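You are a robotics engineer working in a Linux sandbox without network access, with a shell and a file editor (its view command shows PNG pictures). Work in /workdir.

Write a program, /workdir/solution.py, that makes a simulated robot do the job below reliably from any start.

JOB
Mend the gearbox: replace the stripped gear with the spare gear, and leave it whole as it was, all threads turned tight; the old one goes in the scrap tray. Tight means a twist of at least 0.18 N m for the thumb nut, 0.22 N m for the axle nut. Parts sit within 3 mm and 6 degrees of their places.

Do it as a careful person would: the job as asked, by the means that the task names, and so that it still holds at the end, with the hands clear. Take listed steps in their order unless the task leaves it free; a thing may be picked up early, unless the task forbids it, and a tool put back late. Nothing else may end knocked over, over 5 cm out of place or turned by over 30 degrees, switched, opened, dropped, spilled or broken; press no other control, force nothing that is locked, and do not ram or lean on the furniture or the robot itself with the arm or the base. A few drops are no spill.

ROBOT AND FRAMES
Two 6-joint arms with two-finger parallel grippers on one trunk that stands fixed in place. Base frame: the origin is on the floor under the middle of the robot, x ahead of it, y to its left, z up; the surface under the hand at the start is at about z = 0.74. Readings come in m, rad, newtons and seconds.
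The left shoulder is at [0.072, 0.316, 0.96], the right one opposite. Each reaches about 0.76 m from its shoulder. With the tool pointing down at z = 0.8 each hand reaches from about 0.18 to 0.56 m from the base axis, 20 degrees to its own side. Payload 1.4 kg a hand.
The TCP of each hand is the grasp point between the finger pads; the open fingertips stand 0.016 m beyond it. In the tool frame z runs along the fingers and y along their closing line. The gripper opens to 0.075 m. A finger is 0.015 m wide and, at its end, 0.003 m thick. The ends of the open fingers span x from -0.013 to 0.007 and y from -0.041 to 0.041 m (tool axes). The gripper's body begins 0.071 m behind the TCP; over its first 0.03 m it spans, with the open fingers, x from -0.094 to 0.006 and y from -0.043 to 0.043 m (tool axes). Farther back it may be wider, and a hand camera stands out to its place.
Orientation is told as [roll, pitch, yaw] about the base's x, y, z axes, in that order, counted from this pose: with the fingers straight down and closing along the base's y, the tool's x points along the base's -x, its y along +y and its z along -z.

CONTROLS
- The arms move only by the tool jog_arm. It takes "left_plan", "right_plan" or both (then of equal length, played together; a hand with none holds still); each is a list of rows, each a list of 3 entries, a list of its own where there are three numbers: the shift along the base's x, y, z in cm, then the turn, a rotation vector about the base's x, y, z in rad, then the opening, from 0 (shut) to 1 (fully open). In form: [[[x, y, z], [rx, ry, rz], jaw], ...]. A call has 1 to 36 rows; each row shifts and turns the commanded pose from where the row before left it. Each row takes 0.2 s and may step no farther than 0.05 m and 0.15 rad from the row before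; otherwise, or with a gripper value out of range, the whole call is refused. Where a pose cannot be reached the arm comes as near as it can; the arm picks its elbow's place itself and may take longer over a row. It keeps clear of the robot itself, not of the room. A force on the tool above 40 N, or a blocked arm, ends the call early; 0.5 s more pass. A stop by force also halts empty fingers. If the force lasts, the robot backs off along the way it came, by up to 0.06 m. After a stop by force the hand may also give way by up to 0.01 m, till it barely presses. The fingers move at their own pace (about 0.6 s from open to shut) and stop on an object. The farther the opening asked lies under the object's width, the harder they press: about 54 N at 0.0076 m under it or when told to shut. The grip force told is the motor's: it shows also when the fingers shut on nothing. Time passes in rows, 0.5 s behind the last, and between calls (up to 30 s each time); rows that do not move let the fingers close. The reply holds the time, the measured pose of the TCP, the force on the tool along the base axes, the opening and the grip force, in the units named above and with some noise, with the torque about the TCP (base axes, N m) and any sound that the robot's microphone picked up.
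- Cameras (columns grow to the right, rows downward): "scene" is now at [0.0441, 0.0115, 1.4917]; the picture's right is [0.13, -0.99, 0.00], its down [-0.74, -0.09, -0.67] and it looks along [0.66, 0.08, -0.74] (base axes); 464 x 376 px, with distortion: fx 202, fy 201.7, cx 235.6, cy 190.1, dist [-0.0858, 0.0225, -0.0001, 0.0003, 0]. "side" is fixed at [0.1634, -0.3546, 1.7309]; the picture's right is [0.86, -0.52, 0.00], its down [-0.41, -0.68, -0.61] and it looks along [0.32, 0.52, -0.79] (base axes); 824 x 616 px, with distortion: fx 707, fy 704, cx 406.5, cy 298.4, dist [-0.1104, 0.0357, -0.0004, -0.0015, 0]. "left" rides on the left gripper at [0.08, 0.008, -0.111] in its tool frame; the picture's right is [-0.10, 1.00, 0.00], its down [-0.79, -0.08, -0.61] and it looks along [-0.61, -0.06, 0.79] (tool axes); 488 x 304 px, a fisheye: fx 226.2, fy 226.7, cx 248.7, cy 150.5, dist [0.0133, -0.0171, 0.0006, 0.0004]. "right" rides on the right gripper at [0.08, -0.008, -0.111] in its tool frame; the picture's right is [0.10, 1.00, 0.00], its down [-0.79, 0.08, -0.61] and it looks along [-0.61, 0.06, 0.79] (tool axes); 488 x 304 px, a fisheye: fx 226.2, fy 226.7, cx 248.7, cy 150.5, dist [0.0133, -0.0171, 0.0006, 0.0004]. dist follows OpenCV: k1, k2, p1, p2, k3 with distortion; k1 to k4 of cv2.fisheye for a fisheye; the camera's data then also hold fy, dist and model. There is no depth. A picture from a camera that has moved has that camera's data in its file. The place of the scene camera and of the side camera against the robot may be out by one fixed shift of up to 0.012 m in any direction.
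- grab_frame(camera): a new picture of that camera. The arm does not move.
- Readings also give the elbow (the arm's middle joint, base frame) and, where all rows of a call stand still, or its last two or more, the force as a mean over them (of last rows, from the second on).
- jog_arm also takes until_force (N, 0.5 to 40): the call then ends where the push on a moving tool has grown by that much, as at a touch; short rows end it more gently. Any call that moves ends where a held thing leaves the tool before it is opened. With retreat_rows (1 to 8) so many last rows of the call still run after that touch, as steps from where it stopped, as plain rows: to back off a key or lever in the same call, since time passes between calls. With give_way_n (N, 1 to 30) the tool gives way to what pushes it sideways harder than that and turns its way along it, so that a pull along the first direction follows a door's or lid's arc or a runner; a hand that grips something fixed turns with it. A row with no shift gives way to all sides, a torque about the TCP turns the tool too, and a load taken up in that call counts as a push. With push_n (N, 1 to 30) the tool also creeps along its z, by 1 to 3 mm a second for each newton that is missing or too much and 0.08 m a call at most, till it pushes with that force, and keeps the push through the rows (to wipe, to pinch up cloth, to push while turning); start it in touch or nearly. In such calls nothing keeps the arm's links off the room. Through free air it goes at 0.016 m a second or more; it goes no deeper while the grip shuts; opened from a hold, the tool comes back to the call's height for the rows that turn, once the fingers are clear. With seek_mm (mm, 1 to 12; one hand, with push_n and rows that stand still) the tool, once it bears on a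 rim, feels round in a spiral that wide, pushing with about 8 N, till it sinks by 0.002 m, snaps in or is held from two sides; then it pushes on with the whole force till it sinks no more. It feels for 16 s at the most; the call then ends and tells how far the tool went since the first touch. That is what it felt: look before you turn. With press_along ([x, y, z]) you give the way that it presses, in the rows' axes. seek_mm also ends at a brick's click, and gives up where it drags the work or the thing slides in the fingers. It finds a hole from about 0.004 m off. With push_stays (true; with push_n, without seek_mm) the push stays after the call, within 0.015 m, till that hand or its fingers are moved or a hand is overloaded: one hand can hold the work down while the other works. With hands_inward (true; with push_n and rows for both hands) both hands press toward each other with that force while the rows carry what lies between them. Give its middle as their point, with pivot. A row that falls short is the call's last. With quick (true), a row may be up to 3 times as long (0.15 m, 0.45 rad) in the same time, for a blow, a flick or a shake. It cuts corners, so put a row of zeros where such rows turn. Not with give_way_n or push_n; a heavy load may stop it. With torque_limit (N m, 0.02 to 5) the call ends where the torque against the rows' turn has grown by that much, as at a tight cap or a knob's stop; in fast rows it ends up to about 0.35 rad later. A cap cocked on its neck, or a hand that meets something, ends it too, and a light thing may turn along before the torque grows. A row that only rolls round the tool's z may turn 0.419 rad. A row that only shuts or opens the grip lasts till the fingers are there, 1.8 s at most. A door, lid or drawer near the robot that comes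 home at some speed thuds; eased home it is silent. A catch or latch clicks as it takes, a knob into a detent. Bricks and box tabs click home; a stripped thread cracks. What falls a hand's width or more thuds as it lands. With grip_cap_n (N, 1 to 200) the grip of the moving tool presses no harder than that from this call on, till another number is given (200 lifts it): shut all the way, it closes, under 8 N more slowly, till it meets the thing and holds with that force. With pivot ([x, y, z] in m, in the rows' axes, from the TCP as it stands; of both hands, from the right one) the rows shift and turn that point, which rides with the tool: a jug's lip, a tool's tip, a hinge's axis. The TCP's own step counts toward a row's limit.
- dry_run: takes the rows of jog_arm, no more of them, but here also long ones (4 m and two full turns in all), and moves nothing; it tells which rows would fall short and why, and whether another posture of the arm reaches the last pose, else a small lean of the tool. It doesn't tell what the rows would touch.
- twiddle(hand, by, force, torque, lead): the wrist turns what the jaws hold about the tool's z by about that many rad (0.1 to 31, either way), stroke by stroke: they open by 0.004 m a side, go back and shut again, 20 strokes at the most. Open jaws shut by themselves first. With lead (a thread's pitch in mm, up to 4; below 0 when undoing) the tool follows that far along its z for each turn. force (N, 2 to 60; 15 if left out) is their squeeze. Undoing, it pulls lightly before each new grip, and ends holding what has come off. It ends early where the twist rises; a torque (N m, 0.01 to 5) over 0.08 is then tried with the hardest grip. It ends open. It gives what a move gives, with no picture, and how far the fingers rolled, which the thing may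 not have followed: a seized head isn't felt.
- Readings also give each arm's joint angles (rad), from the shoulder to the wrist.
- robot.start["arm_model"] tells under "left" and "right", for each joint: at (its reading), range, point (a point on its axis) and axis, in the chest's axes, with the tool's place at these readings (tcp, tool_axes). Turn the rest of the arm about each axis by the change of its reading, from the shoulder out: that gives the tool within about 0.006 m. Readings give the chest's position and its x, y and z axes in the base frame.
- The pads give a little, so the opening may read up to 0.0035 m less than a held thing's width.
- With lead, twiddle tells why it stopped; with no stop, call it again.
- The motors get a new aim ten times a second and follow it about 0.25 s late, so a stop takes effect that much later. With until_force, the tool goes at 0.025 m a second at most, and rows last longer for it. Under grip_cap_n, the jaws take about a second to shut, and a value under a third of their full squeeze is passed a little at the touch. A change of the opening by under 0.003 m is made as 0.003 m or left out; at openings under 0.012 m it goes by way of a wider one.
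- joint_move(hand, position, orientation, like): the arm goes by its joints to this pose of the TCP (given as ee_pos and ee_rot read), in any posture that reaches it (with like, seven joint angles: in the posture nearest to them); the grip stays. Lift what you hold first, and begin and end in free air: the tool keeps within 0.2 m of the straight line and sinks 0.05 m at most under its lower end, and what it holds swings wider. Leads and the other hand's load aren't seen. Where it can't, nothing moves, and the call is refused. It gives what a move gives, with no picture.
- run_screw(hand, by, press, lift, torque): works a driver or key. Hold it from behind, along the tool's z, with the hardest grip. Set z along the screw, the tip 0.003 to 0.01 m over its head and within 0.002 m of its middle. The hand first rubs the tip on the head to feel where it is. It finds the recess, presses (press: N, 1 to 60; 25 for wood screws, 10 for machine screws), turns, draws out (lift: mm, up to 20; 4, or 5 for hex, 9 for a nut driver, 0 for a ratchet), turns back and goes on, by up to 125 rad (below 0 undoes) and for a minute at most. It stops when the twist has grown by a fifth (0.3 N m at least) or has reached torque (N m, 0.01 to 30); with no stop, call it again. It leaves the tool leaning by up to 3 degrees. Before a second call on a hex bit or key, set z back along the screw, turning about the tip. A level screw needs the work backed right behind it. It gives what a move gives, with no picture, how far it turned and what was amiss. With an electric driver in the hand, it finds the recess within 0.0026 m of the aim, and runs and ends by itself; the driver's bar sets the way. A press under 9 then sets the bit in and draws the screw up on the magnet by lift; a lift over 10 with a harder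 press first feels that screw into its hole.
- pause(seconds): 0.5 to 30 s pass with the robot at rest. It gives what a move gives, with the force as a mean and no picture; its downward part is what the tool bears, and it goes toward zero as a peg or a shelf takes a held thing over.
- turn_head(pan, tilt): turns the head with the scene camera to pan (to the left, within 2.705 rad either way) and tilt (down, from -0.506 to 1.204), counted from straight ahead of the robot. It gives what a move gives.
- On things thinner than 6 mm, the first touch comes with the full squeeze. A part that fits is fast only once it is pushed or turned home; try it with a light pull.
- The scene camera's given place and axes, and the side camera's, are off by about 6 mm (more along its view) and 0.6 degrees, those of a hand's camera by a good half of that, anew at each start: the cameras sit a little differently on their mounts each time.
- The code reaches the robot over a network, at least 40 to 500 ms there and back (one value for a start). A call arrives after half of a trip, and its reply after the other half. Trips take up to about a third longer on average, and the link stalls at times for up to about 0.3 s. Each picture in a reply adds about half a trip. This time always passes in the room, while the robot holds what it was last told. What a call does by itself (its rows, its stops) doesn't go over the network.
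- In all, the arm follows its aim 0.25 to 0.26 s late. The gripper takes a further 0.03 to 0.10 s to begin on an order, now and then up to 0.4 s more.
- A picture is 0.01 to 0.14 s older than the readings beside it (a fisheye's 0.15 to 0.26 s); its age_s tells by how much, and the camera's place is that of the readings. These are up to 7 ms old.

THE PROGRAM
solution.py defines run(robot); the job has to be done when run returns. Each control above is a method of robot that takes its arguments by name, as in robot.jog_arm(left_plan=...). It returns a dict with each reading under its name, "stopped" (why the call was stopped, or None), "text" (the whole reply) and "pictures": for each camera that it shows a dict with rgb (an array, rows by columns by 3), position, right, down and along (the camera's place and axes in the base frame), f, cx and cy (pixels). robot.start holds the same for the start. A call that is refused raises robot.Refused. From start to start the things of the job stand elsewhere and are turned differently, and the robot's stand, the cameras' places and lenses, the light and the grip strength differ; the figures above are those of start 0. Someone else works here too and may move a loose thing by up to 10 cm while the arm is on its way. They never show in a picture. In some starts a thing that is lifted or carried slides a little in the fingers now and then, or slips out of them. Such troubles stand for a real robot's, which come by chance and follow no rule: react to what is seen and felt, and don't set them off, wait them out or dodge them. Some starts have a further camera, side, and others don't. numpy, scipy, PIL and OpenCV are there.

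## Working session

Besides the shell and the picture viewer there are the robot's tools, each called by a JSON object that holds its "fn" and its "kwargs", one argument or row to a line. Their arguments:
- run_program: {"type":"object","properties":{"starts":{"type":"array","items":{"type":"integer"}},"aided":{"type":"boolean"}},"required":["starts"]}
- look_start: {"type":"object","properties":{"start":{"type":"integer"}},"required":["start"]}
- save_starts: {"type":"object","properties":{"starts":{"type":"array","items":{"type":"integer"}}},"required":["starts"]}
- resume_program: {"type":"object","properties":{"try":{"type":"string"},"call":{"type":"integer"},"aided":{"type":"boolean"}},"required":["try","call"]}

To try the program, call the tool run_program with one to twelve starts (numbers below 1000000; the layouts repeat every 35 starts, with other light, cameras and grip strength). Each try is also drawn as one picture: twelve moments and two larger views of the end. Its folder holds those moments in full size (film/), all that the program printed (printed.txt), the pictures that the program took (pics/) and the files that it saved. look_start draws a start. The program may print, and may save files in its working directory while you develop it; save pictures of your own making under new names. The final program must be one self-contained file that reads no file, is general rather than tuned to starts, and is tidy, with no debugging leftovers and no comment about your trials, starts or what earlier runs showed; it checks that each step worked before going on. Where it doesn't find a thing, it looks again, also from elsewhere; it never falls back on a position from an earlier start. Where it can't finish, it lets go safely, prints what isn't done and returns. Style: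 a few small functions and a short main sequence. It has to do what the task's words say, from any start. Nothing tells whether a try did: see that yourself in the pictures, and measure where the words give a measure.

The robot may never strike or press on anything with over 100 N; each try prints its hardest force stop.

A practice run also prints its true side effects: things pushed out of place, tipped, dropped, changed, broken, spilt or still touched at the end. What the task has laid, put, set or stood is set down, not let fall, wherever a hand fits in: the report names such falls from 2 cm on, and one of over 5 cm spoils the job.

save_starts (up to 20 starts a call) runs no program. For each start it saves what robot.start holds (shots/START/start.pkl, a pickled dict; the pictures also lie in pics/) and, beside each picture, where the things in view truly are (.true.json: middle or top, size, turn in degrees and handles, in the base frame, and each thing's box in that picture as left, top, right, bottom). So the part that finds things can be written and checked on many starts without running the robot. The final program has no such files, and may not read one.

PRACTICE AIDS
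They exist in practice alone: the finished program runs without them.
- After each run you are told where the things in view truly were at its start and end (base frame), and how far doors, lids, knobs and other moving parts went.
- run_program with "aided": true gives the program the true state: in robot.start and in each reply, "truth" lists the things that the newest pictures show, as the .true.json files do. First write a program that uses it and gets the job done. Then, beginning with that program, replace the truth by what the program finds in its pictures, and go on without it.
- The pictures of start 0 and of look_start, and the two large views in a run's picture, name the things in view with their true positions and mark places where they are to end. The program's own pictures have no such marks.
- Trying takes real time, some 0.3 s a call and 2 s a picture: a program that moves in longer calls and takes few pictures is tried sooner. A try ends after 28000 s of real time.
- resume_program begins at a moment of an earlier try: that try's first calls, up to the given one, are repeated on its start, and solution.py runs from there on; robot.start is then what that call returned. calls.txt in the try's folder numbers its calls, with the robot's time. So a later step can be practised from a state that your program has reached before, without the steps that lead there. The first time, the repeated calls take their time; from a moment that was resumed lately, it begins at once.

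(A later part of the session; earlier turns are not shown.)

{"fn": "run_program", "kwargs": {
  "starts": [132,133,134,135,136,137,138,139,140,141,142,143]
}}

```text
start 132: the program ran to its end; ended at 2343 s after 988 calls; force stops 0; side effects: none; picture: runs/037_start132/film.png
truly, at the start (base frame, m): spare gear middle [0.369, 0.21, 0.754], turned -133.0 degrees; output gear middle [0.507, 0.25, 0.827], turned -90.0 degrees; drive wheel middle [0.507, 0.25, 0.854], turned -90.0 degrees; bearing bridge middle [0.507, 0.217, 0.809], turned -90.0 degrees; spacer middle [0.507, 0.25, 0.877], turned -90.0 degrees; thumb nut middle [0.507, 0.298, 0.821], turned -90.0 degrees; thumb nut middle [0.507, 0.137, 0.821], turned -90.0 degrees; axle nut middle [0.507, 0.25, 0.891], turned -90.0 degrees; stripped gear middle [0.507, 0.207, 0.786], turned -90.0 degrees; scrap tray top [0.56, -0.273, 0.744], turned -85.0 degrees; scrap tray middle [0.56, -0.273, 0.754], turned -85.0 degrees; leaflet middle [0.803, 0.115, 0.873], turned -77.0 degrees
truly, at the end (base frame, m): spare gear middle [0.507, 0.207, 0.786], turned 161.0 degrees; output gear middle [0.507, 0.25, 0.827], turned -90.0 degrees; drive wheel middle [0.507, 0.249, 0.854], turned -90.0 degrees; bearing bridge middle [0.507, 0.217, 0.809], turned -90.0 degrees; spacer middle [0.507, 0.25, 0.877], turned -91.0 degrees; thumb nut middle [0.507, 0.298, 0.821], turned -38.0 degrees; thumb nut middle [0.507, 0.137, 0.821], turned 48.0 degrees; axle nut middle [0.507, 0.25, 0.891], turned 150.0 degrees; stripped gear middle [0.555, -0.276, 0.758], turned 167.0 degrees; scrap tray top [0.56, -0.273, 0.744], turned -85.0 degrees; scrap tray middle [0.56, -0.273, 0.754], turned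 -85.0 degrees

start 133: the program ran to its end; ended at 2467 s after 1069 calls; force stops 0; side effects: none; picture: runs/037_start133/film.png
truly, at the start (base frame, m): spare gear middle [0.632, 0.095, 0.754], turned 170.0 degrees; output gear middle [0.507, 0.25, 0.827], turned -90.0 degrees; drive wheel middle [0.507, 0.25, 0.854], turned -90.0 degrees; bearing bridge middle [0.507, 0.217, 0.809], turned -90.0 degrees; spacer middle [0.507, 0.25, 0.877], turned -90.0 degrees; thumb nut middle [0.507, 0.298, 0.821], turned -90.0 degrees; thumb nut middle [0.507, 0.137, 0.821], turned -90.0 degrees; axle nut middle [0.507, 0.25, 0.891], turned -90.0 degrees; stripped gear middle [0.507, 0.207, 0.786], turned -90.0 degrees; scrap tray top [0.645, -0.184, 0.744], turned -73.0 degrees; scrap tray middle [0.645, -0.184, 0.754], turned -73.0 degrees
truly, at the end (base frame, m): spare gear middle [0.507, 0.207, 0.786], turned 54.0 degrees; output gear middle [0.507, 0.25, 0.827], turned -90.0 degrees; drive wheel middle [0.508, 0.25, 0.854], turned -90.0 degrees; bearing bridge middle [0.507, 0.218, 0.809], turned -90.0 degrees; spacer middle [0.507, 0.25, 0.877], turned -33.0 degrees; thumb nut middle [0.507, 0.298, 0.821], turned -31.0 degrees; thumb nut middle [0.507, 0.137, 0.821], turned 11.0 degrees; axle nut middle [0.507, 0.25, 0.891], turned -135.0 degrees; stripped gear middle [0.647, -0.181, 0.758], turned -176.0 degrees; scrap tray top [0.645, -0.184, 0.744], turned -73.0 degrees; scrap tray middle [0.645, -0.184, 0.754], turned -73.0 degrees

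start 134: the program ran to its end; ended at 2605 s after 1122 calls; force stops 0; side effects: none; picture: runs/037_start134/film.png
truly, at the start (base frame, m): spare gear middle [0.602, 0.059, 0.754], turned 27.0 degrees; output gear middle [0.507, 0.25, 0.827], turned -90.0 degrees; drive wheel middle [0.507, 0.25, 0.854], turned -90.0 degrees; bearing bridge middle [0.507, 0.217, 0.809], turned -90.0 degrees; spacer middle [0.507, 0.25, 0.877], turned -90.0 degrees; thumb nut middle [0.507, 0.298, 0.821], turned -90.0 degrees; thumb nut middle [0.507, 0.137, 0.821], turned -90.0 degrees; axle nut middle [0.507, 0.25, 0.891], turned -90.0 degrees; stripped gear middle [0.507, 0.207, 0.786], turned -90.0 degrees; scrap tray top [0.496, -0.277, 0.744], turned -73.0 degrees; scrap tray middle [0.496, -0.277, 0.754], turned -73.0 degrees
truly, at the end (base frame, m): spare gear middle [0.507, 0.207, 0.786], turned 53.0 degrees; output gear middle [0.507, 0.25, 0.827], turned -90.0 degrees; drive wheel middle [0.507, 0.249, 0.854], turned -90.0 degrees; bearing bridge middle [0.508, 0.217, 0.809], turned -90.0 degrees; spacer middle [0.508, 0.25, 0.877], turned -120.0 degrees; thumb nut middle [0.507, 0.298, 0.821], turned 10.0 degrees; thumb nut middle [0.507, 0.137, 0.821], turned -33.0 degrees; axle nut middle [0.507, 0.25, 0.891], turned -125.0 degrees; stripped gear middle [0.5, -0.273, 0.758], turned 179.0 degrees; scrap tray top [0.496, -0.277, 0.744], turned -73.0 degrees; scrap tray middle [0.496, -0.277, 0.754], turned -73.0 degrees

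start 135: the program ran to its end; ended at 2598 s after 1137 calls; force stops 0; side effects: none; picture: runs/037_start135/film.png
truly, at the start (base frame, m): spare gear middle [0.453, 0.061, 0.754], turned -51.0 degrees; output gear middle [0.457, 0.3, 0.827], turned -90.0 degrees; drive wheel middle [0.457, 0.3, 0.854], turned -90.0 degrees; bearing bridge middle [0.457, 0.267, 0.809], turned -90.0 degrees; spacer middle [0.457, 0.3, 0.877], turned -90.0 degrees; thumb nut middle [0.457, 0.348, 0.821], turned -90.0 degrees; thumb nut middle [0.457, 0.187, 0.821], turned -90.0 degrees; axle nut middle [0.457, 0.3, 0.891], turned -90.0 degrees; stripped gear middle [0.457, 0.257, 0.786], turned -90.0 degrees; scrap tray top [0.58, -0.1, 0.744], turned -77.0 degrees; scrap tray middle [0.58, -0.1, 0.754], turned -77.0 degrees; leaflet middle [0.803, 0.128, 0.873], turned -90.0 degrees
truly, at the end (base frame, m): spare gear middle [0.457, 0.257, 0.786], turned -54.0 degrees; output gear middle [0.457, 0.3, 0.827], turned -90.0 degrees; drive wheel middle [0.458, 0.3, 0.854], turned -90.0 degrees; bearing bridge middle [0.457, 0.268, 0.809], turned -90.0 degrees; spacer middle [0.457, 0.3, 0.877], turned -90.0 degrees; thumb nut middle [0.457, 0.187, 0.821], turned 99.0 degrees; axle nut middle [0.457, 0.3, 0.891], turned -129.0 degrees; stripped gear middle [0.582, -0.102, 0.758], turned -115.0 degrees; scrap tray top [0.58, -0.1, 0.744], turned -77.0 degrees; scrap tray middle [0.58, -0.1, 0.754], turned -77.0 degrees
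Trouble: the bridge does not go on.

start 136: the program ran to its end; ended at 2511 s after 1000 calls; force stops 0; side effects: none; picture: runs/037_start136/film.png
truly, at the start (base frame, m): spare gear middle [0.363, 0.174, 0.754], turned 175.0 degrees; output gear middle [0.457, 0.35, 0.827], turned -90.0 degrees; drive wheel middle [0.457, 0.35, 0.854], turned -90.0 degrees; bearing bridge middle [0.457, 0.317, 0.809], turned -90.0 degrees; spacer middle [0.457, 0.35, 0.877], turned -90.0 degrees; thumb nut middle [0.457, 0.398, 0.821], turned -90.0 degrees; thumb nut middle [0.457, 0.237, 0.821], turned -90.0 degrees; axle nut middle [0.457, 0.35, 0.891], turned -90.0 degrees; stripped gear middle [0.457, 0.307, 0.786], turned -90.0 degrees; scrap tray top [0.55, -0.023, 0.744], turned -94.0 degrees; scrap tray middle [0.55, -0.023, 0.754], turned -94.0 degrees
truly, at the end (base frame, m): spare gear middle [0.457, 0.307, 0.786], turned 123.0 degrees; output gear middle [0.457, 0.35, 0.827], turned -103.0 degrees; drive wheel middle [0.457, 0.35, 0.854], turned -105.0 degrees; bearing bridge middle [0.457, 0.318, 0.809], turned -90.0 degrees; spacer middle [0.457, 0.35, 0.877], turned -77.0 degrees; thumb nut middle [0.457, 0.398, 0.821], turned -92.0 degrees; thumb nut middle [0.457, 0.237, 0.821], turned -69.0 degrees; axle nut middle [0.457, 0.35, 0.891], turned 94.0 degrees; stripped gear middle [0.552, -0.025, 0.758], turned -58.0 degrees; scrap tray top [0.55, -0.023, 0.744], turned -94.0 degrees; leaflet middle [0.715, 0.31, 0.873], turned -77.0 degrees; scrap tray middle [0.55, -0.023, 0.754], turned -94.0 degrees
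Trouble: the output gear left the fingers.

start 137: the program ran to its end; ended at 2371 s after 1020 calls; force stops 0; side effects: none; picture: runs/037_start137/film.png
truly, at the start (base frame, m): spare gear middle [0.429, 0.14, 0.754], turned 107.0 degrees; output gear middle [0.507, 0.3, 0.827], turned -90.0 degrees; drive wheel middle [0.507, 0.3, 0.854], turned -90.0 degrees; bearing bridge middle [0.507, 0.267, 0.809], turned -90.0 degrees; spacer middle [0.507, 0.3, 0.877], turned -90.0 degrees; thumb nut middle [0.507, 0.187, 0.821], turned -90.0 degrees; axle nut middle [0.507, 0.3, 0.891], turned -90.0 degrees; stripped gear middle [0.507, 0.257, 0.786], turned -90.0 degrees; scrap tray top [0.539, -0.161, 0.744], turned -72.0 degrees; scrap tray middle [0.539, -0.161, 0.754], turned -72.0 degrees; leaflet middle [0.831, 0.231, 0.873], turned -80.0 degrees
truly, at the end (base frame, m): spare gear middle [0.507, 0.257, 0.786], turned 89.0 degrees; output gear middle [0.507, 0.3, 0.827], turned -90.0 degrees; drive wheel middle [0.507, 0.299, 0.854], turned -90.0 degrees; bearing bridge middle [0.508, 0.267, 0.809], turned -90.0 degrees; spacer middle [0.508, 0.3, 0.877], turned -135.0 degrees; thumb nut middle [0.507, 0.187, 0.821], turned 100.0 degrees; axle nut middle [0.507, 0.3, 0.891], turned -173.0 degrees; stripped gear middle [0.543, -0.159, 0.758], turned -33.0 degrees; scrap tray top [0.539, -0.161, 0.744], turned -72.0 degrees; scrap tray middle [0.539, -0.161, 0.754], turned -72.0 degrees

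start 138: the program ran to its end; ended at 2654 s after 949 calls; force stops 0; side effects: none; picture: runs/037_start138/film.png
truly, at the start (base frame, m): spare gear middle [0.544, 0.337, 0.754], turned 65.0 degrees; output gear middle [0.457, 0.3, 0.827], turned -90.0 degrees; drive wheel middle [0.457, 0.3, 0.854], turned -90.0 degrees; bearing bridge middle [0.457, 0.267, 0.809], turned -90.0 degrees; spacer middle [0.457, 0.3, 0.877], turned -90.0 degrees; thumb nut middle [0.457, 0.348, 0.821], turned -90.0 degrees; thumb nut middle [0.457, 0.187, 0.821], turned -90.0 degrees; axle nut middle [0.457, 0.3, 0.891], turned -90.0 degrees; stripped gear middle [0.457, 0.257, 0.786], turned -90.0 degrees; scrap tray top [0.668, -0.217, 0.744], turned -87.0 degrees; scrap tray middle [0.668, -0.217, 0.754], turned -87.0 degrees; leaflet middle [0.779, 0.17, 0.873], turned -99.0 degrees
truly, at the end (base frame, m): spare gear middle [0.457, 0.257, 0.786], turned -90.0 degrees; output gear middle [0.457, 0.3, 0.827], turned 30.0 degrees; drive wheel middle [0.458, 0.299, 0.854], turned -90.0 degrees; bearing bridge middle [0.458, 0.267, 0.809], turned -90.0 degrees; spacer middle [0.458, 0.3, 0.877], turned -90.0 degrees; thumb nut middle [0.457, 0.348, 0.821], turned 1.0 degrees; thumb nut middle [0.457, 0.187, 0.821], turned 92.0 degrees; axle nut middle [0.457, 0.3, 0.891], turned -54.0 degrees; stripped gear middle [0.671, -0.217, 0.758], turned -90.0 degrees; scrap tray top [0.668, -0.217, 0.744], turned -87.0 degrees; scrap tray middle [0.668, -0.217, 0.754], turned -87.0 degrees

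start 139: the program ran to its end; ended at 2309 s after 943 calls; force stops 0; side effects: none; picture: runs/037_start139/film.png
truly, at the start (base frame, m): spare gear middle [0.639, 0.26, 0.754], turned 93.0 degrees; output gear middle [0.457, 0.3, 0.827], turned -90.0 degrees; drive wheel middle [0.457, 0.3, 0.854], turned -90.0 degrees; bearing bridge middle [0.457, 0.267, 0.809], turned -90.0 degrees; spacer middle [0.457, 0.3, 0.877], turned -90.0 degrees; thumb nut middle [0.457, 0.348, 0.821], turned -90.0 degrees; thumb nut middle [0.457, 0.187, 0.821], turned -90.0 degrees; axle nut middle [0.457, 0.3, 0.891], turned -90.0 degrees; stripped gear middle [0.457, 0.257, 0.786], turned -90.0 degrees; scrap tray top [0.546, -0.186, 0.744], turned -85.0 degrees; scrap tray middle [0.546, -0.186, 0.754], turned -85.0 degrees; leaflet middle [0.794, 0.08, 0.873], turned -91.0 degrees
truly, at the end (base frame, m): spare gear middle [0.457, 0.257, 0.786], turned 54.0 degrees; output gear middle [0.457, 0.3, 0.827], turned -30.0 degrees; drive wheel middle [0.457, 0.3, 0.854], turned -90.0 degrees; bearing bridge middle [0.457, 0.268, 0.809], turned -90.0 degrees; spacer middle [0.457, 0.3, 0.877], turned -90.0 degrees; thumb nut middle [0.457, 0.348, 0.821], turned -63.0 degrees; thumb nut middle [0.457, 0.187, 0.821], turned 100.0 degrees; axle nut middle [0.457, 0.3, 0.891], turned -127.0 degrees; stripped gear middle [0.549, -0.185, 0.758], turned -115.0 degrees; scrap tray top [0.546, -0.186, 0.744], turned -85.0 degrees; scrap tray middle [0.546, -0.186, 0.754], turned -85.0 degrees
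Trouble: the bridge left the fingers.

start 140: the program ran to its end; ended at 2696 s after 1018 calls; force stops 0; side effects: none; picture: runs/037_start140/film.png
truly, at the start (base frame, m): spare gear middle [0.614, 0.213, 0.754], turned -5.0 degrees; output gear middle [0.507, 0.35, 0.827], turned -90.0 degrees; drive wheel middle [0.507, 0.35, 0.854], turned -90.0 degrees; bearing bridge middle [0.507, 0.317, 0.809], turned -90.0 degrees; spacer middle [0.507, 0.35, 0.877], turned -90.0 degrees; thumb nut middle [0.507, 0.398, 0.821], turned -90.0 degrees; thumb nut middle [0.507, 0.237, 0.821], turned -90.0 degrees; axle nut middle [0.507, 0.35, 0.891], turned -90.0 degrees; stripped gear middle [0.507, 0.307, 0.786], turned -90.0 degrees; scrap tray top [0.54, -0.203, 0.744], turned -88.0 degrees; scrap tray middle [0.54, -0.203, 0.754], turned -88.0 degrees
truly, at the end (base frame, m): spare gear middle [0.507, 0.307, 0.786], turned -90.0 degrees; output gear middle [0.507, 0.35, 0.827], turned -89.0 degrees; drive wheel middle [0.507, 0.35, 0.854], turned -90.0 degrees; bearing bridge middle [0.507, 0.318, 0.809], turned -90.0 degrees; spacer middle [0.507, 0.35, 0.877], turned -90.0 degrees; thumb nut middle [0.507, 0.398, 0.821], turned -26.0 degrees; thumb nut middle [0.507, 0.237, 0.821], turned -74.0 degrees; axle nut middle [0.507, 0.35, 0.891], turned -125.0 degrees; stripped gear middle [0.546, -0.201, 0.758], turned 54.0 degrees; scrap tray top [0.54, -0.203, 0.744], turned -88.0 degrees; scrap tray middle [0.54, -0.203, 0.754], turned -88.0 degrees

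start 141: the program ran to its end; ended at 2353 s after 969 calls; force stops 0; side effects: none; picture: runs/037_start141/film.png
truly, at the start (base frame, m): spare gear middle [0.388, 0.234, 0.754], turned -78.0 degrees; output gear middle [0.457, 0.35, 0.827], turned -90.0 degrees; drive wheel middle [0.457, 0.35, 0.854], turned -90.0 degrees; bearing bridge middle [0.457, 0.317, 0.809], turned -90.0 degrees; spacer middle [0.457, 0.35, 0.877], turned -90.0 degrees; thumb nut middle [0.457, 0.398, 0.821], turned -90.0 degrees; thumb nut middle [0.457, 0.237, 0.821], turned -90.0 degrees; axle nut middle [0.457, 0.35, 0.891], turned -90.0 degrees; stripped gear middle [0.457, 0.307, 0.786], turned -90.0 degrees; scrap tray top [0.618, -0.167, 0.744], turned -106.0 degrees; scrap tray middle [0.618, -0.167, 0.754], turned -106.0 degrees
truly, at the end (base frame, m): spare gear middle [0.457, 0.307, 0.786], turned -126.0 degrees; output gear middle [0.457, 0.35, 0.827], turned -90.0 degrees; drive wheel middle [0.457, 0.35, 0.854], turned -90.0 degrees; bearing bridge middle [0.458, 0.318, 0.809], turned -90.0 degrees; spacer middle [0.457, 0.35, 0.877], turned -62.0 degrees; thumb nut middle [0.457, 0.398, 0.821], turned 6.0 degrees; thumb nut middle [0.457, 0.237, 0.821], turned -72.0 degrees; axle nut middle [0.457, 0.35, 0.891], turned -53.0 degrees; stripped gear middle [0.632, -0.152, 0.758], turned -137.0 degrees; scrap tray top [0.618, -0.167, 0.744], turned -106.0 degrees; scrap tray middle [0.618, -0.167, 0.754], turned -106.0 degrees

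start 142: the program ran to its end; ended at 2345 s after 1023 calls; force stops 0; side effects: none; picture: runs/037_start142/film.png
truly, at the start (base frame, m): spare gear middle [0.601, 0.185, 0.754], turned -179.0 degrees; output gear middle [0.457, 0.35, 0.827], turned -90.0 degrees; drive wheel middle [0.457, 0.35, 0.854], turned -90.0 degrees; bearing bridge middle [0.457, 0.317, 0.809], turned -90.0 degrees; spacer middle [0.457, 0.35, 0.877], turned -90.0 degrees; thumb nut middle [0.457, 0.237, 0.821], turned -90.0 degrees; axle nut middle [0.457, 0.35, 0.891], turned -90.0 degrees; stripped gear middle [0.457, 0.307, 0.786], turned -90.0 degrees; scrap tray top [0.584, -0.185, 0.744], turned -65.0 degrees; scrap tray middle [0.584, -0.185, 0.754], turned -65.0 degrees
truly, at the end (base frame, m): spare gear middle [0.457, 0.307, 0.786], turned -162.0 degrees; output gear middle [0.457, 0.35, 0.827], turned -90.0 degrees; drive wheel middle [0.457, 0.35, 0.854], turned -90.0 degrees; bearing bridge middle [0.457, 0.317, 0.809], turned -90.0 degrees; spacer middle [0.457, 0.35, 0.877], turned -90.0 degrees; thumb nut middle [0.457, 0.237, 0.821], turned -53.0 degrees; axle nut middle [0.457, 0.35, 0.891], turned -51.0 degrees; stripped gear middle [0.586, -0.184, 0.758], turned -175.0 degrees; scrap tray top [0.584, -0.185, 0.744], turned -65.0 degrees; scrap tray middle [0.584, -0.185, 0.754], turned -65.0 degrees
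Trouble: the axle nut left the fingers.
Trouble: the fingers missed the spacer.

start 143: the program ran to its end; ended at 2327 s after 973 calls; force stops 0; side effects: none; picture: runs/037_start143/film.png
truly, at the start (base frame, m): spare gear middle [0.459, 0.18, 0.754], turned -82.0 degrees; output gear middle [0.457, 0.4, 0.827], turned -90.0 degrees; drive wheel middle [0.457, 0.4, 0.854], turned -90.0 degrees; bearing bridge middle [0.457, 0.367, 0.809], turned -90.0 degrees; spacer middle [0.457, 0.4, 0.877], turned -90.0 degrees; thumb nut middle [0.457, 0.448, 0.821], turned -90.0 degrees; thumb nut middle [0.457, 0.287, 0.821], turned -90.0 degrees; axle nut middle [0.457, 0.4, 0.891], turned -90.0 degrees; stripped gear middle [0.457, 0.357, 0.786], turned -90.0 degrees; scrap tray top [0.589, -0.101, 0.744], turned -124.0 degrees; scrap tray middle [0.589, -0.101, 0.754], turned -124.0 degrees
truly, at the end (base frame, m): spare gear middle [0.457, 0.357, 0.786], turned -55.0 degrees; output gear middle [0.457, 0.4, 0.827], turned -90.0 degrees; drive wheel middle [0.457, 0.4, 0.854], turned -90.0 degrees; bearing bridge middle [0.457, 0.367, 0.809], turned -90.0 degrees; spacer middle [0.457, 0.4, 0.877], turned -90.0 degrees; thumb nut middle [0.457, 0.448, 0.821], turned -39.0 degrees; thumb nut middle [0.457, 0.287, 0.821], turned -68.0 degrees; axle nut middle [0.457, 0.4, 0.891], turned 22.0 degrees; stripped gear middle [0.594, -0.103, 0.758], turned -125.0 degrees; scrap tray top [0.589, -0.101, 0.744], turned -124.0 degrees; scrap tray middle [0.589, -0.101, 0.754], turned -124.0 degrees
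```

View /workdir/runs/037_start135/film.png

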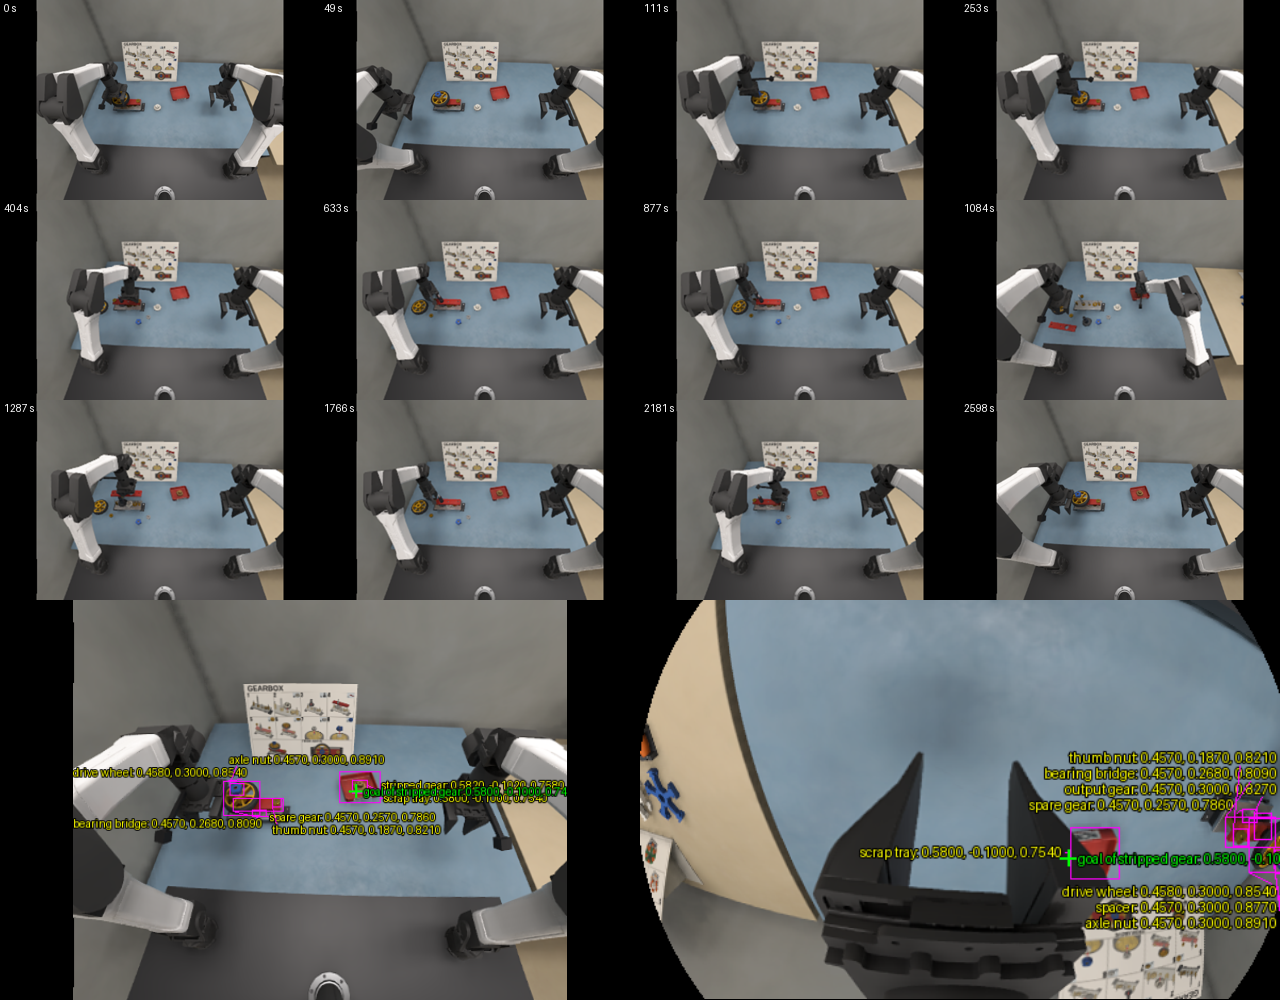

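```bash
cd /workdir; ls runs/037_start135 runs/037_start135/film; for s in 132 133 134 135 136 137 138 139 140 141 142 143; do echo "$s: $(cat runs/037_start$s/printed.txt | tr '\n' '|')"; done; tail -3 runs/037_start135/calls.txt | cut -c1-400; df -h /workdir | tail -1
```

```text
runs/037_start135:
calls.txt
film
film.png
pics
printed.txt
solution.py

runs/037_start135/film:
00_0s.png
01_49s.png
02_111s.png
03_253s.png
04_404s.png
05_633s.png
06_877s.png
07_1084s.png
08_1287s.png
09_1766s.png
10_2181s.png
11_2598s.png
132: 
133: 
134: 
135: Trouble: the bridge does not go on.|
136: Trouble: the output gear left the fingers.|
137: 
138: 
139: Trouble: the bridge left the fingers.|
140: 
141: 
142: Trouble: the axle nut left the fingers.|Trouble: the fingers missed the spacer.|
143: 
1135 2591.2 s jog_arm
1136 2596.8 s jog_arm
1137 2597.7 s joint_move
/dev/vda        252G  6.1G   76G   8% /
```

```bash
cd /workdir; ls runs/037_start135/pics | wc -l; ls runs/037_start135/pics | tail -12; cat src/bench.py
```

```text
408
967_left.json
967_left.png
976_left.json
976_left.png
981_left.json
981_left.png
989_left.json
989_left.png
991_left.json
991_left.png
999_left.json
999_left.png
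from arm import *


# ---------------------------------------------------------------- the bench: what stands where, and getting about

# how far a pose may be out, in shift and turn
ON_SEAT = np.array([0, 0, 0, 0, 0, 0.1])
ON_TABLE = np.array([0.005, 0.005, 0, 0, 0, 0.1])
PARKED = np.array([0.0007, 0.0007, 0, 0, 0, 0.02])
ON_PIN = np.array([0.0007, 0.0007, 0.003, 0.02, 0.02, 0.03])
IN_HAND = np.array([0.0015, 0.002, 0, 0.03, 0.03, 0.05])
TAUGHT = np.array([0.0015, 0.0015, 0.001, 0.006, 0.006, 0.006])
TRACKED, ADRIFT = np.repeat([0.003, 0.015], 3), np.repeat([0.01, 0.06], 3)
NEAR, WIDE = (8, 3, 2), (22, 10, 4, 2)
PAD = np.array([0, 0, 0.008])
CELL, MAP_CORNER, MAP_SIZE = 0.002, np.array([0.0, -0.7]), np.array([500, 750])
EMPTY = 0.004


def grasp_pose(part, p, yaw, lean=0.0):
    return hand_pose(p + [0, 0, part.grip_z - PAD[2] + 0.004 * lean ** 2], yaw, lean) @ pose(-PAD)


def cells(X):
    return tuple(np.clip(np.round((X[:, :2] - MAP_CORNER) / CELL).astype(int), 0, MAP_SIZE - 1).T)


def height_map(parts, margin):
    """How high things reach within margin of each cell of the table."""
    heights = np.full(MAP_SIZE, TABLE_Z, np.float32)
    for part in parts:
        X = apply(part.T, part.points).astype(np.float32)
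        np.maximum.at(heights, cells(X), X[:, 2])
    return cv2.dilate(heights, cv2.getStructuringElement(cv2.MORPH_ELLIPSE, (2 * round(margin / CELL) + 1,) * 2))


def lift_needed(heights, tool, opening):
    """How much higher a hand has to be to clear everything: its fingertips barely, its body well."""
    points = hand_points(opening)
    X = apply(tool, points)
    return max(0, (heights[cells(X)] + np.clip(0.004 - 0.15 * points[:, 2], 0, 0.014) - X[:, 2]).max())


class Bench:
    """What is known of the things on the table, and the arms' ways of looking and moving among them.

    The hands steer by the mounted and the parked parts. reserved holds stand-ins for parts that are yet to be parked,
    taken those for spots that proved not to be free, and barred the poses that a hand could not get to."""

    def __init__(self, robot):
        self.robot, self.parts = robot, make_parts()
        self.left, self.right = self.arms = Arm(robot, 'left'), Arm(robot, 'right')
        self.frame, self.mounted, self.parked = self.parts['frame'], [], []
        self.held = self.holder = self.in_hand = None
        self.taught, self.reserved, self.taken, self.barred = {}, {}, [], []

    def standing(self, *without):
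        return [part for part in self.parts.values() if part.T is not None and part not in (self.held, *without)]

    def loosen(self, part):
        """Steer by this part no longer."""
        self.mounted, self.parked = ([p for p in parts if p is not part] for parts in (self.mounted, self.parked))

    def seat(self, part):
        return self.frame.T @ part.seat

    def hand_yaw(self, part):
        """The left hand's yaw for gripping the part on its seat."""
        bearing = self.left.chain.bearing(self.seat(part)[:3, 3])
        return bearing + np.clip(wrapped(yaw_of(self.frame.T) + part.hand_yaw - bearing), -1.85, 1.75)

    def has_room(self, arm, tool, opening, heights, margins):
        """Whether a hand can get to this pose: clear of things, the robot, and the table's far side and left end."""
        x, y, z = apply(tool, hand_points(opening)).T
        axle, gap = self.frame.T[:3, 3], margins.gap
        inside = (x - gap > np.where(z < 0.815, 0.175, 0.105)) & (x + gap < max(axle[0] + 0.106, tool[0, 3] + 0.062))
        return (np.all(inside & (y + gap < axle[1] + 0.28)) and lift_needed(heights, tool, opening) < 0.004
                and all(norm((T - tool)[:2, 3]) > 0.025 or norm(difference(T, tool)[3:]) > 0.35 for T in self.barred)
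                and arm.shortfall(tool, margins) < 0.01 and arm.shortfall(raised(tool, 0.04), BARELY) < 0.03
                and not (x.min() < 0.22 and arm.meets_robot(pose([-0.009 - gap, 0, -0.015]) @ tool)))

    def fit(self, view, arm, part=None, slack=TRACKED, reach=NEAR):
        """Correct the arm's pose, and that of one loose part, from a picture of that arm's."""
        fitted = self.mounted + self.parked + [part] * bool(part)
        for p in fitted:
            p.slack = ON_TABLE if p is part else PARKED * (p in self.parked)
        if self.held:
            self.held.T = arm.tool @ self.in_hand
        view.T = arm.tool @ arm.mount
        align(view, fitted, self.standing(*fitted), arm.tool[:3, 3], slack, reach, self.held)
        arm.correct(view.T @ inv(arm.mount))

    def gearbox_found(self):
        shown = sum(part.shown for part in self.mounted)
        return sum(part.found * part.shown for part in self.mounted) / shown if shown > 60 else None

    def belief(self, arm):
        return arm.error, {part: part.T for part in self.standing()}

    def believe(self, arm, belief):
        arm.error, poses = belief
        for part, T in poses.items():
            part.T = T

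    def look(self, arm, taught=None):
        """Take a picture and fit what is known to it, ever more widely if the gearbox is not where it was thought.

        taught is the arm's error at an earlier visit to this place, where it had a better view."""
        arm.error, usual = (arm.error, TRACKED) if taught is None else (taught, TAUGHT)
        view, before = arm.view(), self.belief(arm)
        best, to_beat = before, SEEN
        for attempt, (slack, reach) in enumerate(((usual, NEAR), (ADRIFT, WIDE), (ADRIFT, NEAR))):
            if attempt == 2:
                arm.correct(swivelled(view, self.standing()) @ inv(arm.mount))
            self.fit(view, arm, None, slack, reach)
            found = self.gearbox_found() or float(attempt == 0)
            if found > to_beat:
                best, to_beat = self.belief(arm), found + 0.08
            self.believe(arm, best if to_beat > 0.6 or attempt == 2 else before)
            view.T = arm.tool @ arm.mount
            if to_beat > 0.6:
                break
        return view

    def overview(self):
        return View(self.robot.grab_frame(camera='scene')['pictures']['scene'])

    def check_hold(self, arm, taught=None):
        """See how the held part sits in the fingers, in which it may have turned or slid; return the picture."""
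        part, view = self.held, self.look(arm, taught)
        others = [p.stand_in(inv(arm.tool) @ p.T) for p in self.standing()]
        guesses = [raised(self.in_hand, 0.0025 * k) for k in (0, 1, 2, 3, 4, 5, 6, -1, -2)]
        view.T = arm.mount
        examine(view, part, guesses, others, IN_HAND)
        self.in_hand = part.T if part.found > 0.3 else self.in_hand
        view.T, part.T, arm.point = arm.tool @ arm.mount, arm.tool @ self.in_hand, self.in_hand[:3, 3]
        return view

    def check_grip(self, arm):
        if arm is self.holder and arm.width < EMPTY:
            part, T = self.release(), arm.tool @ self.in_hand
            below = height_map(self.standing(part), 0.004)[cells(T[None, :3, 3])][0]
            part.T, part.upset = upright([*T[:2, 3], below], yaw_of(T)), True
            raise Failed(f'the {part.name} left the fingers')

    def move(self, arm, *poses, **options):
        """Go through poses in free air; fail if something is in the way or the held part is gone."""
        stopped = None if arm.go(*poses, **options) else arm.stopped
        if stopped:
            arm.resync()
        self.check_grip(arm)
        if stopped:
            self.barred.append(poses[-1])
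            raise Failed(f'the {arm.side} arm was stopped: {stopped}')

    def travel(self, arm, goal):
        """Go to a pose, with the other arm at rest."""
        self.rest(self.right if arm is self.left else self.left)
        self.carry(arm, goal)

    def carry(self, arm, goal):
        """Go to a pose over all that is in the way, or may have been put there, and no higher than that needs."""
        way, points = arm.way(goal), hand_points(max(arm.width, arm.opening))
        if arm is self.holder:
            points = np.vstack([points, apply(self.in_hand, self.held.hull)])
        unknown = 0 if len(way) < 5 else 0.025 if arm is self.holder else 0.065
        heights = np.maximum(height_map(self.standing(), 0.012), TABLE_Z + unknown)
        start, end = way[[0, -1], 2]
        X = [apply(hand_pose(w[:3], *w[3:]), points) for w in way]
        need = np.maximum(way[:, 2] + 0.02 + [(heights[cells(x)] - x[:, 2]).max() for x in X], min(start, end))
        need[0], need[-1] = max(need[0], start), max(need[-1], end)
        need = ndimage.maximum_filter1d(need, 7)
        way[:, 2] = np.minimum(np.maximum.accumulate(need), np.maximum.accumulate(need[::-1])[::-1])
        across = [hand_pose(w[:3], *w[3:]) for w in way]
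        if way[0, 2] > start + 0.004:
            self.move(arm, across[0], speed=0.015)
        self.move(arm, *across)
        if way[-1, 2] > end + 0.004:
            self.move(arm, goal, speed=0.012)
        arm.resync()
        self.check_grip(arm)

    def rest(self, arm):
        goal = hand_pose([0.3, 0.316 * arm.sign, 0.95], 0)
        if norm((goal - arm.tool)[:3, 3]) > 0.03:
            self.carry(arm, goal)

    def trim(self, arm, goal, tolerance, in_height=0.002):
        """Nudge the working point level with the table till it is over where goal has it."""
        for _ in range(2):
            off = apply(goal, arm.point) - apply(arm.tool, arm.point)
            if abs(off[2]) > in_height or norm(off[:2]) > 0.004:
                self.move(arm, goal, speed=0.006)
            elif norm(off[:2]) > tolerance:
                arm.nudge(off)

    def hold(self, arm, part):
        """Note that the shut fingers have the part, which they have centred."""
        self.loosen(part)
        self.held, self.holder, self.in_hand = part, arm, inv(arm.tool) @ part.T
        self.in_hand[1, 3] -= apply(self.in_hand, np.array([0, 0, part.waists[0][0]]))[1]
        arm.point, arm.load = self.in_hand[:3, 3], part.weight

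    def release(self):
        """Note that the hand bears its part no longer, and return that part."""
        part, arm = self.held, self.holder
        self.held, self.holder, arm.point, arm.load = None, None, np.zeros(3), 0.0
        return part

    def let_go(self, arm):
        """Open the fingers with no strain left in the arm, and draw them up."""
        arm.resync()
        arm.grip(min(arm.width + 0.018, OPEN))
        if self.held:
            self.release()
        self.move(arm, raised(arm.tool, 0.028), speed=0.01)
```

```bash
cd /workdir && sed -n 312,445p src/job.py
```

```text
            X, tool = apply(T, part.hull), T @ inv(in_hand)
            if (X[:, 0].min() > 0.245 and X[:, 1].max() < bench.frame.T[1, 3] + 0.25
                    and wide[cells(X)].max() < TABLE_Z + 0.001 and has_room(tool)):
                leaning_back = hand_pose(tool[:3, 3] + [0, 0, 0.01], yaw_of(tool), LEANS[int(lean_of(tool) < 0)])
                if (has_room(leaning_back) if not is_upright(T)
                        else grasp_yaw(bench, next_arm, next_lean, part, on_table(T), close, margins) is not None):
                    return T
    raise Failed(f'there is no free spot for the {part.name}')


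def reserve_spot(bench, part):
    seat = bench.seat(part)
    in_hand = inv(grasp_pose(part, seat[:3, 3], bench.hand_yaw(part), part.lean)) @ seat
    spot = free_spot(bench, part, in_hand, bench.left, seat[:3, 3] + [0, 0.15, 0], bench.left, part.lean)
    bench.reserved[part] = part.stand_in(spot)


def set_down(bench, T):
    """From just above, lower the held part to the pose T and leave it there; False if something is in the way."""
    arm, part = bench.holder, bench.held
    for depth in (0.004, 0.009, 0.014):
        goal = raised(T, -depth) @ inv(bench.in_hand)
        bench.move(arm, goal, speed=0.006)
        if arm.tool[2, 3] > goal[2, 3] + 0.002:
            break
    stands = arm.tool @ bench.in_hand
    if stands[2, 3] > T[2, 3] + 0.008:
        bench.move(arm, raised(arm.tool, 0.03), speed=0.01)
        return False
    part.upset = not is_upright(T)
    part.T = stands if part.upset else on_table(stands)
    bench.let_go(arm)
    return True


def park(bench, next_arm, next_lean):
    """Leave the held part on a spot that is seen to be bare, for that arm to take again with that lean."""
    arm, part = bench.holder, bench.held
    near = bench.reserved.pop(part, part).T[:3, 3]
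    for attempt in range(4):
        T = free_spot(bench, part, bench.in_hand, arm, near, next_arm, next_lean)
        bench.travel(arm, raised(T, 0.04) @ inv(bench.in_hand))
        view = bench.check_hold(arm)
        if (attempt == 3 or is_bare(view, apply(T, part.hull), bench.standing() + [part])) and set_down(bench, T):
            bench.parked += [part] * (not part.upset)
            return bench.rest(arm) if arm is not next_arm else None
        bench.taken.append(part.stand_in(T))
    raise Failed(f'something is in the way of the {part.name}')


# ---------------------------------------------------------------- off and on the gearbox

# where to aim, try after try: in steps along and across the hand, and in shares of a part's span of turns
SHIFTS = 2 * [(0, 0), (1, 0), (0, 0), (-1, 0), (2, 0), (0, 1), (0, -1),
              (1, 1), (1, -1), (-2, 0), (3, 0), (-1, 1), (-1, -1)]
TURNS = (0, 0, 0, 0.1, -0.1, 0.25, -0.25, 0, 0.4, -0.4, 0.5)


def plan_hold(bench, part):
    """Choose the hand's lean at a part's seat and, for a nut, the widest span of yaws through which it can turn so.

    At the least of a nut's leans the wrist stands right over it, and the arm's long links keep still."""
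    top = bench.seat(part)[:3, 3] + [0, 0, part.run]
    sweep = yaw_of(bench.frame.T) + np.radians(np.arange(part.sweep[0], part.sweep[1] + 1, 5))
    yaws, leans = (sweep, [10, 15, 20, 25]) if part.pitch else (np.array([bench.hand_yaw(part)]), [0, 10, 20])
    for margins, lean in product((EASY, BARELY), np.radians(leans)):
        spans, count = ndimage.label([bench.left.shortfall(grasp_pose(part, top, yaw, lean), margins) < 0.005
                                      for yaw in yaws])
        span = max((yaws[spans == k + 1] for k in range(count)), key=len, default=[])
        if len(span) > len(yaws) / 2:
            part.lean, part.span = lean, (span[0], span[-1])
            return
    raise Failed(f'the {part.name} is out of reach')


def overlook(bench):
    """Put the open left hand where its camera shows the whole gearbox."""
    bench.left.opening = OPEN
    bench.travel(bench.left, hand_pose(bench.frame.T[:3, 3] + [-0.04, -0.04, 0.2], 0, 0.15))


def height_on_pin(bench, part):
    """How far above its seat a part is on its pin, as the left hand sees it from where it is; None if it isn't on."""
    bench.loosen(part)
    known, seat = part.T, bench.seat(part)
    part.T = seat = seat if known is None or part.is_long else upright(seat[:3, 3], yaw_of(known))
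    guesses = [raised(seat, height) for height in np.arange(0, part.clear - part.seat[2, 3], 0.005)]
    if examine(bench.look(bench.left), part, guesses, bench.standing(part), ON_PIN):
        return (part.T - seat)[2, 3]
    part.T = known


def is_on_pin(bench, part):
    if part in bench.parked or any(np.array_equal(p.seat, part.seat) for p in bench.mounted):
        return part in bench.mounted
    if part.T is not None and norm((part.T - bench.seat(part))[:2, 3]) > 0.1:
        return False
    overlook(bench)
    return height_on_pin(bench, part) is not None


def is_seated(bench, part):
    height = height_on_pin(bench, part)
    return height is not None and height < 0.0025


def approach(bench, part, yaw):
    """Bring the open left hand round a part that is on its pin."""
    arm = bench.left
    arm.opening, goal = part.opening, grasp_pose(part, part.T[:3, 3], yaw, part.lean)
    bench.travel(arm, raised(goal, 0.025))
    bench.look(arm)
    come_to(bench, arm, goal)


def lift_off(bench):
    """Draw the held part up till it is clear of what it sat on."""
    arm, part = bench.left, bench.held
    top = TABLE_Z + part.clear + 0.006
    goal = raised(arm.tool, max(0.002, top - apply(arm.tool, arm.point)[2]))
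    for extra in (0, 0.008, 0.016):
        bench.move(arm, raised(goal, extra), speed=0.008)
        if apply(arm.tool, arm.point)[2] > top - 0.004:
            return
    raise Failed(f'the {part.name} does not come off')


def seat_for_held(bench, hand_yaw, turn):
    """The held part's pose on its seat: in mesh but for turn, and such that the hand comes nearest to this yaw."""
    part, seat = bench.held, bench.seat(bench.held)
    if part.mesh:
        driver, bearing = bench.parts[part.mesh[0]], bench.left.chain.bearing(seat[:3, 3])
        turn += part.mesh[1] * wrapped(yaw_of(driver.T) - yaw_of(bench.seat(driver)), driver.period)
        hand_yaw = bearing + np.clip(wrapped(hand_yaw - bearing), -1.47, 1.47)
```

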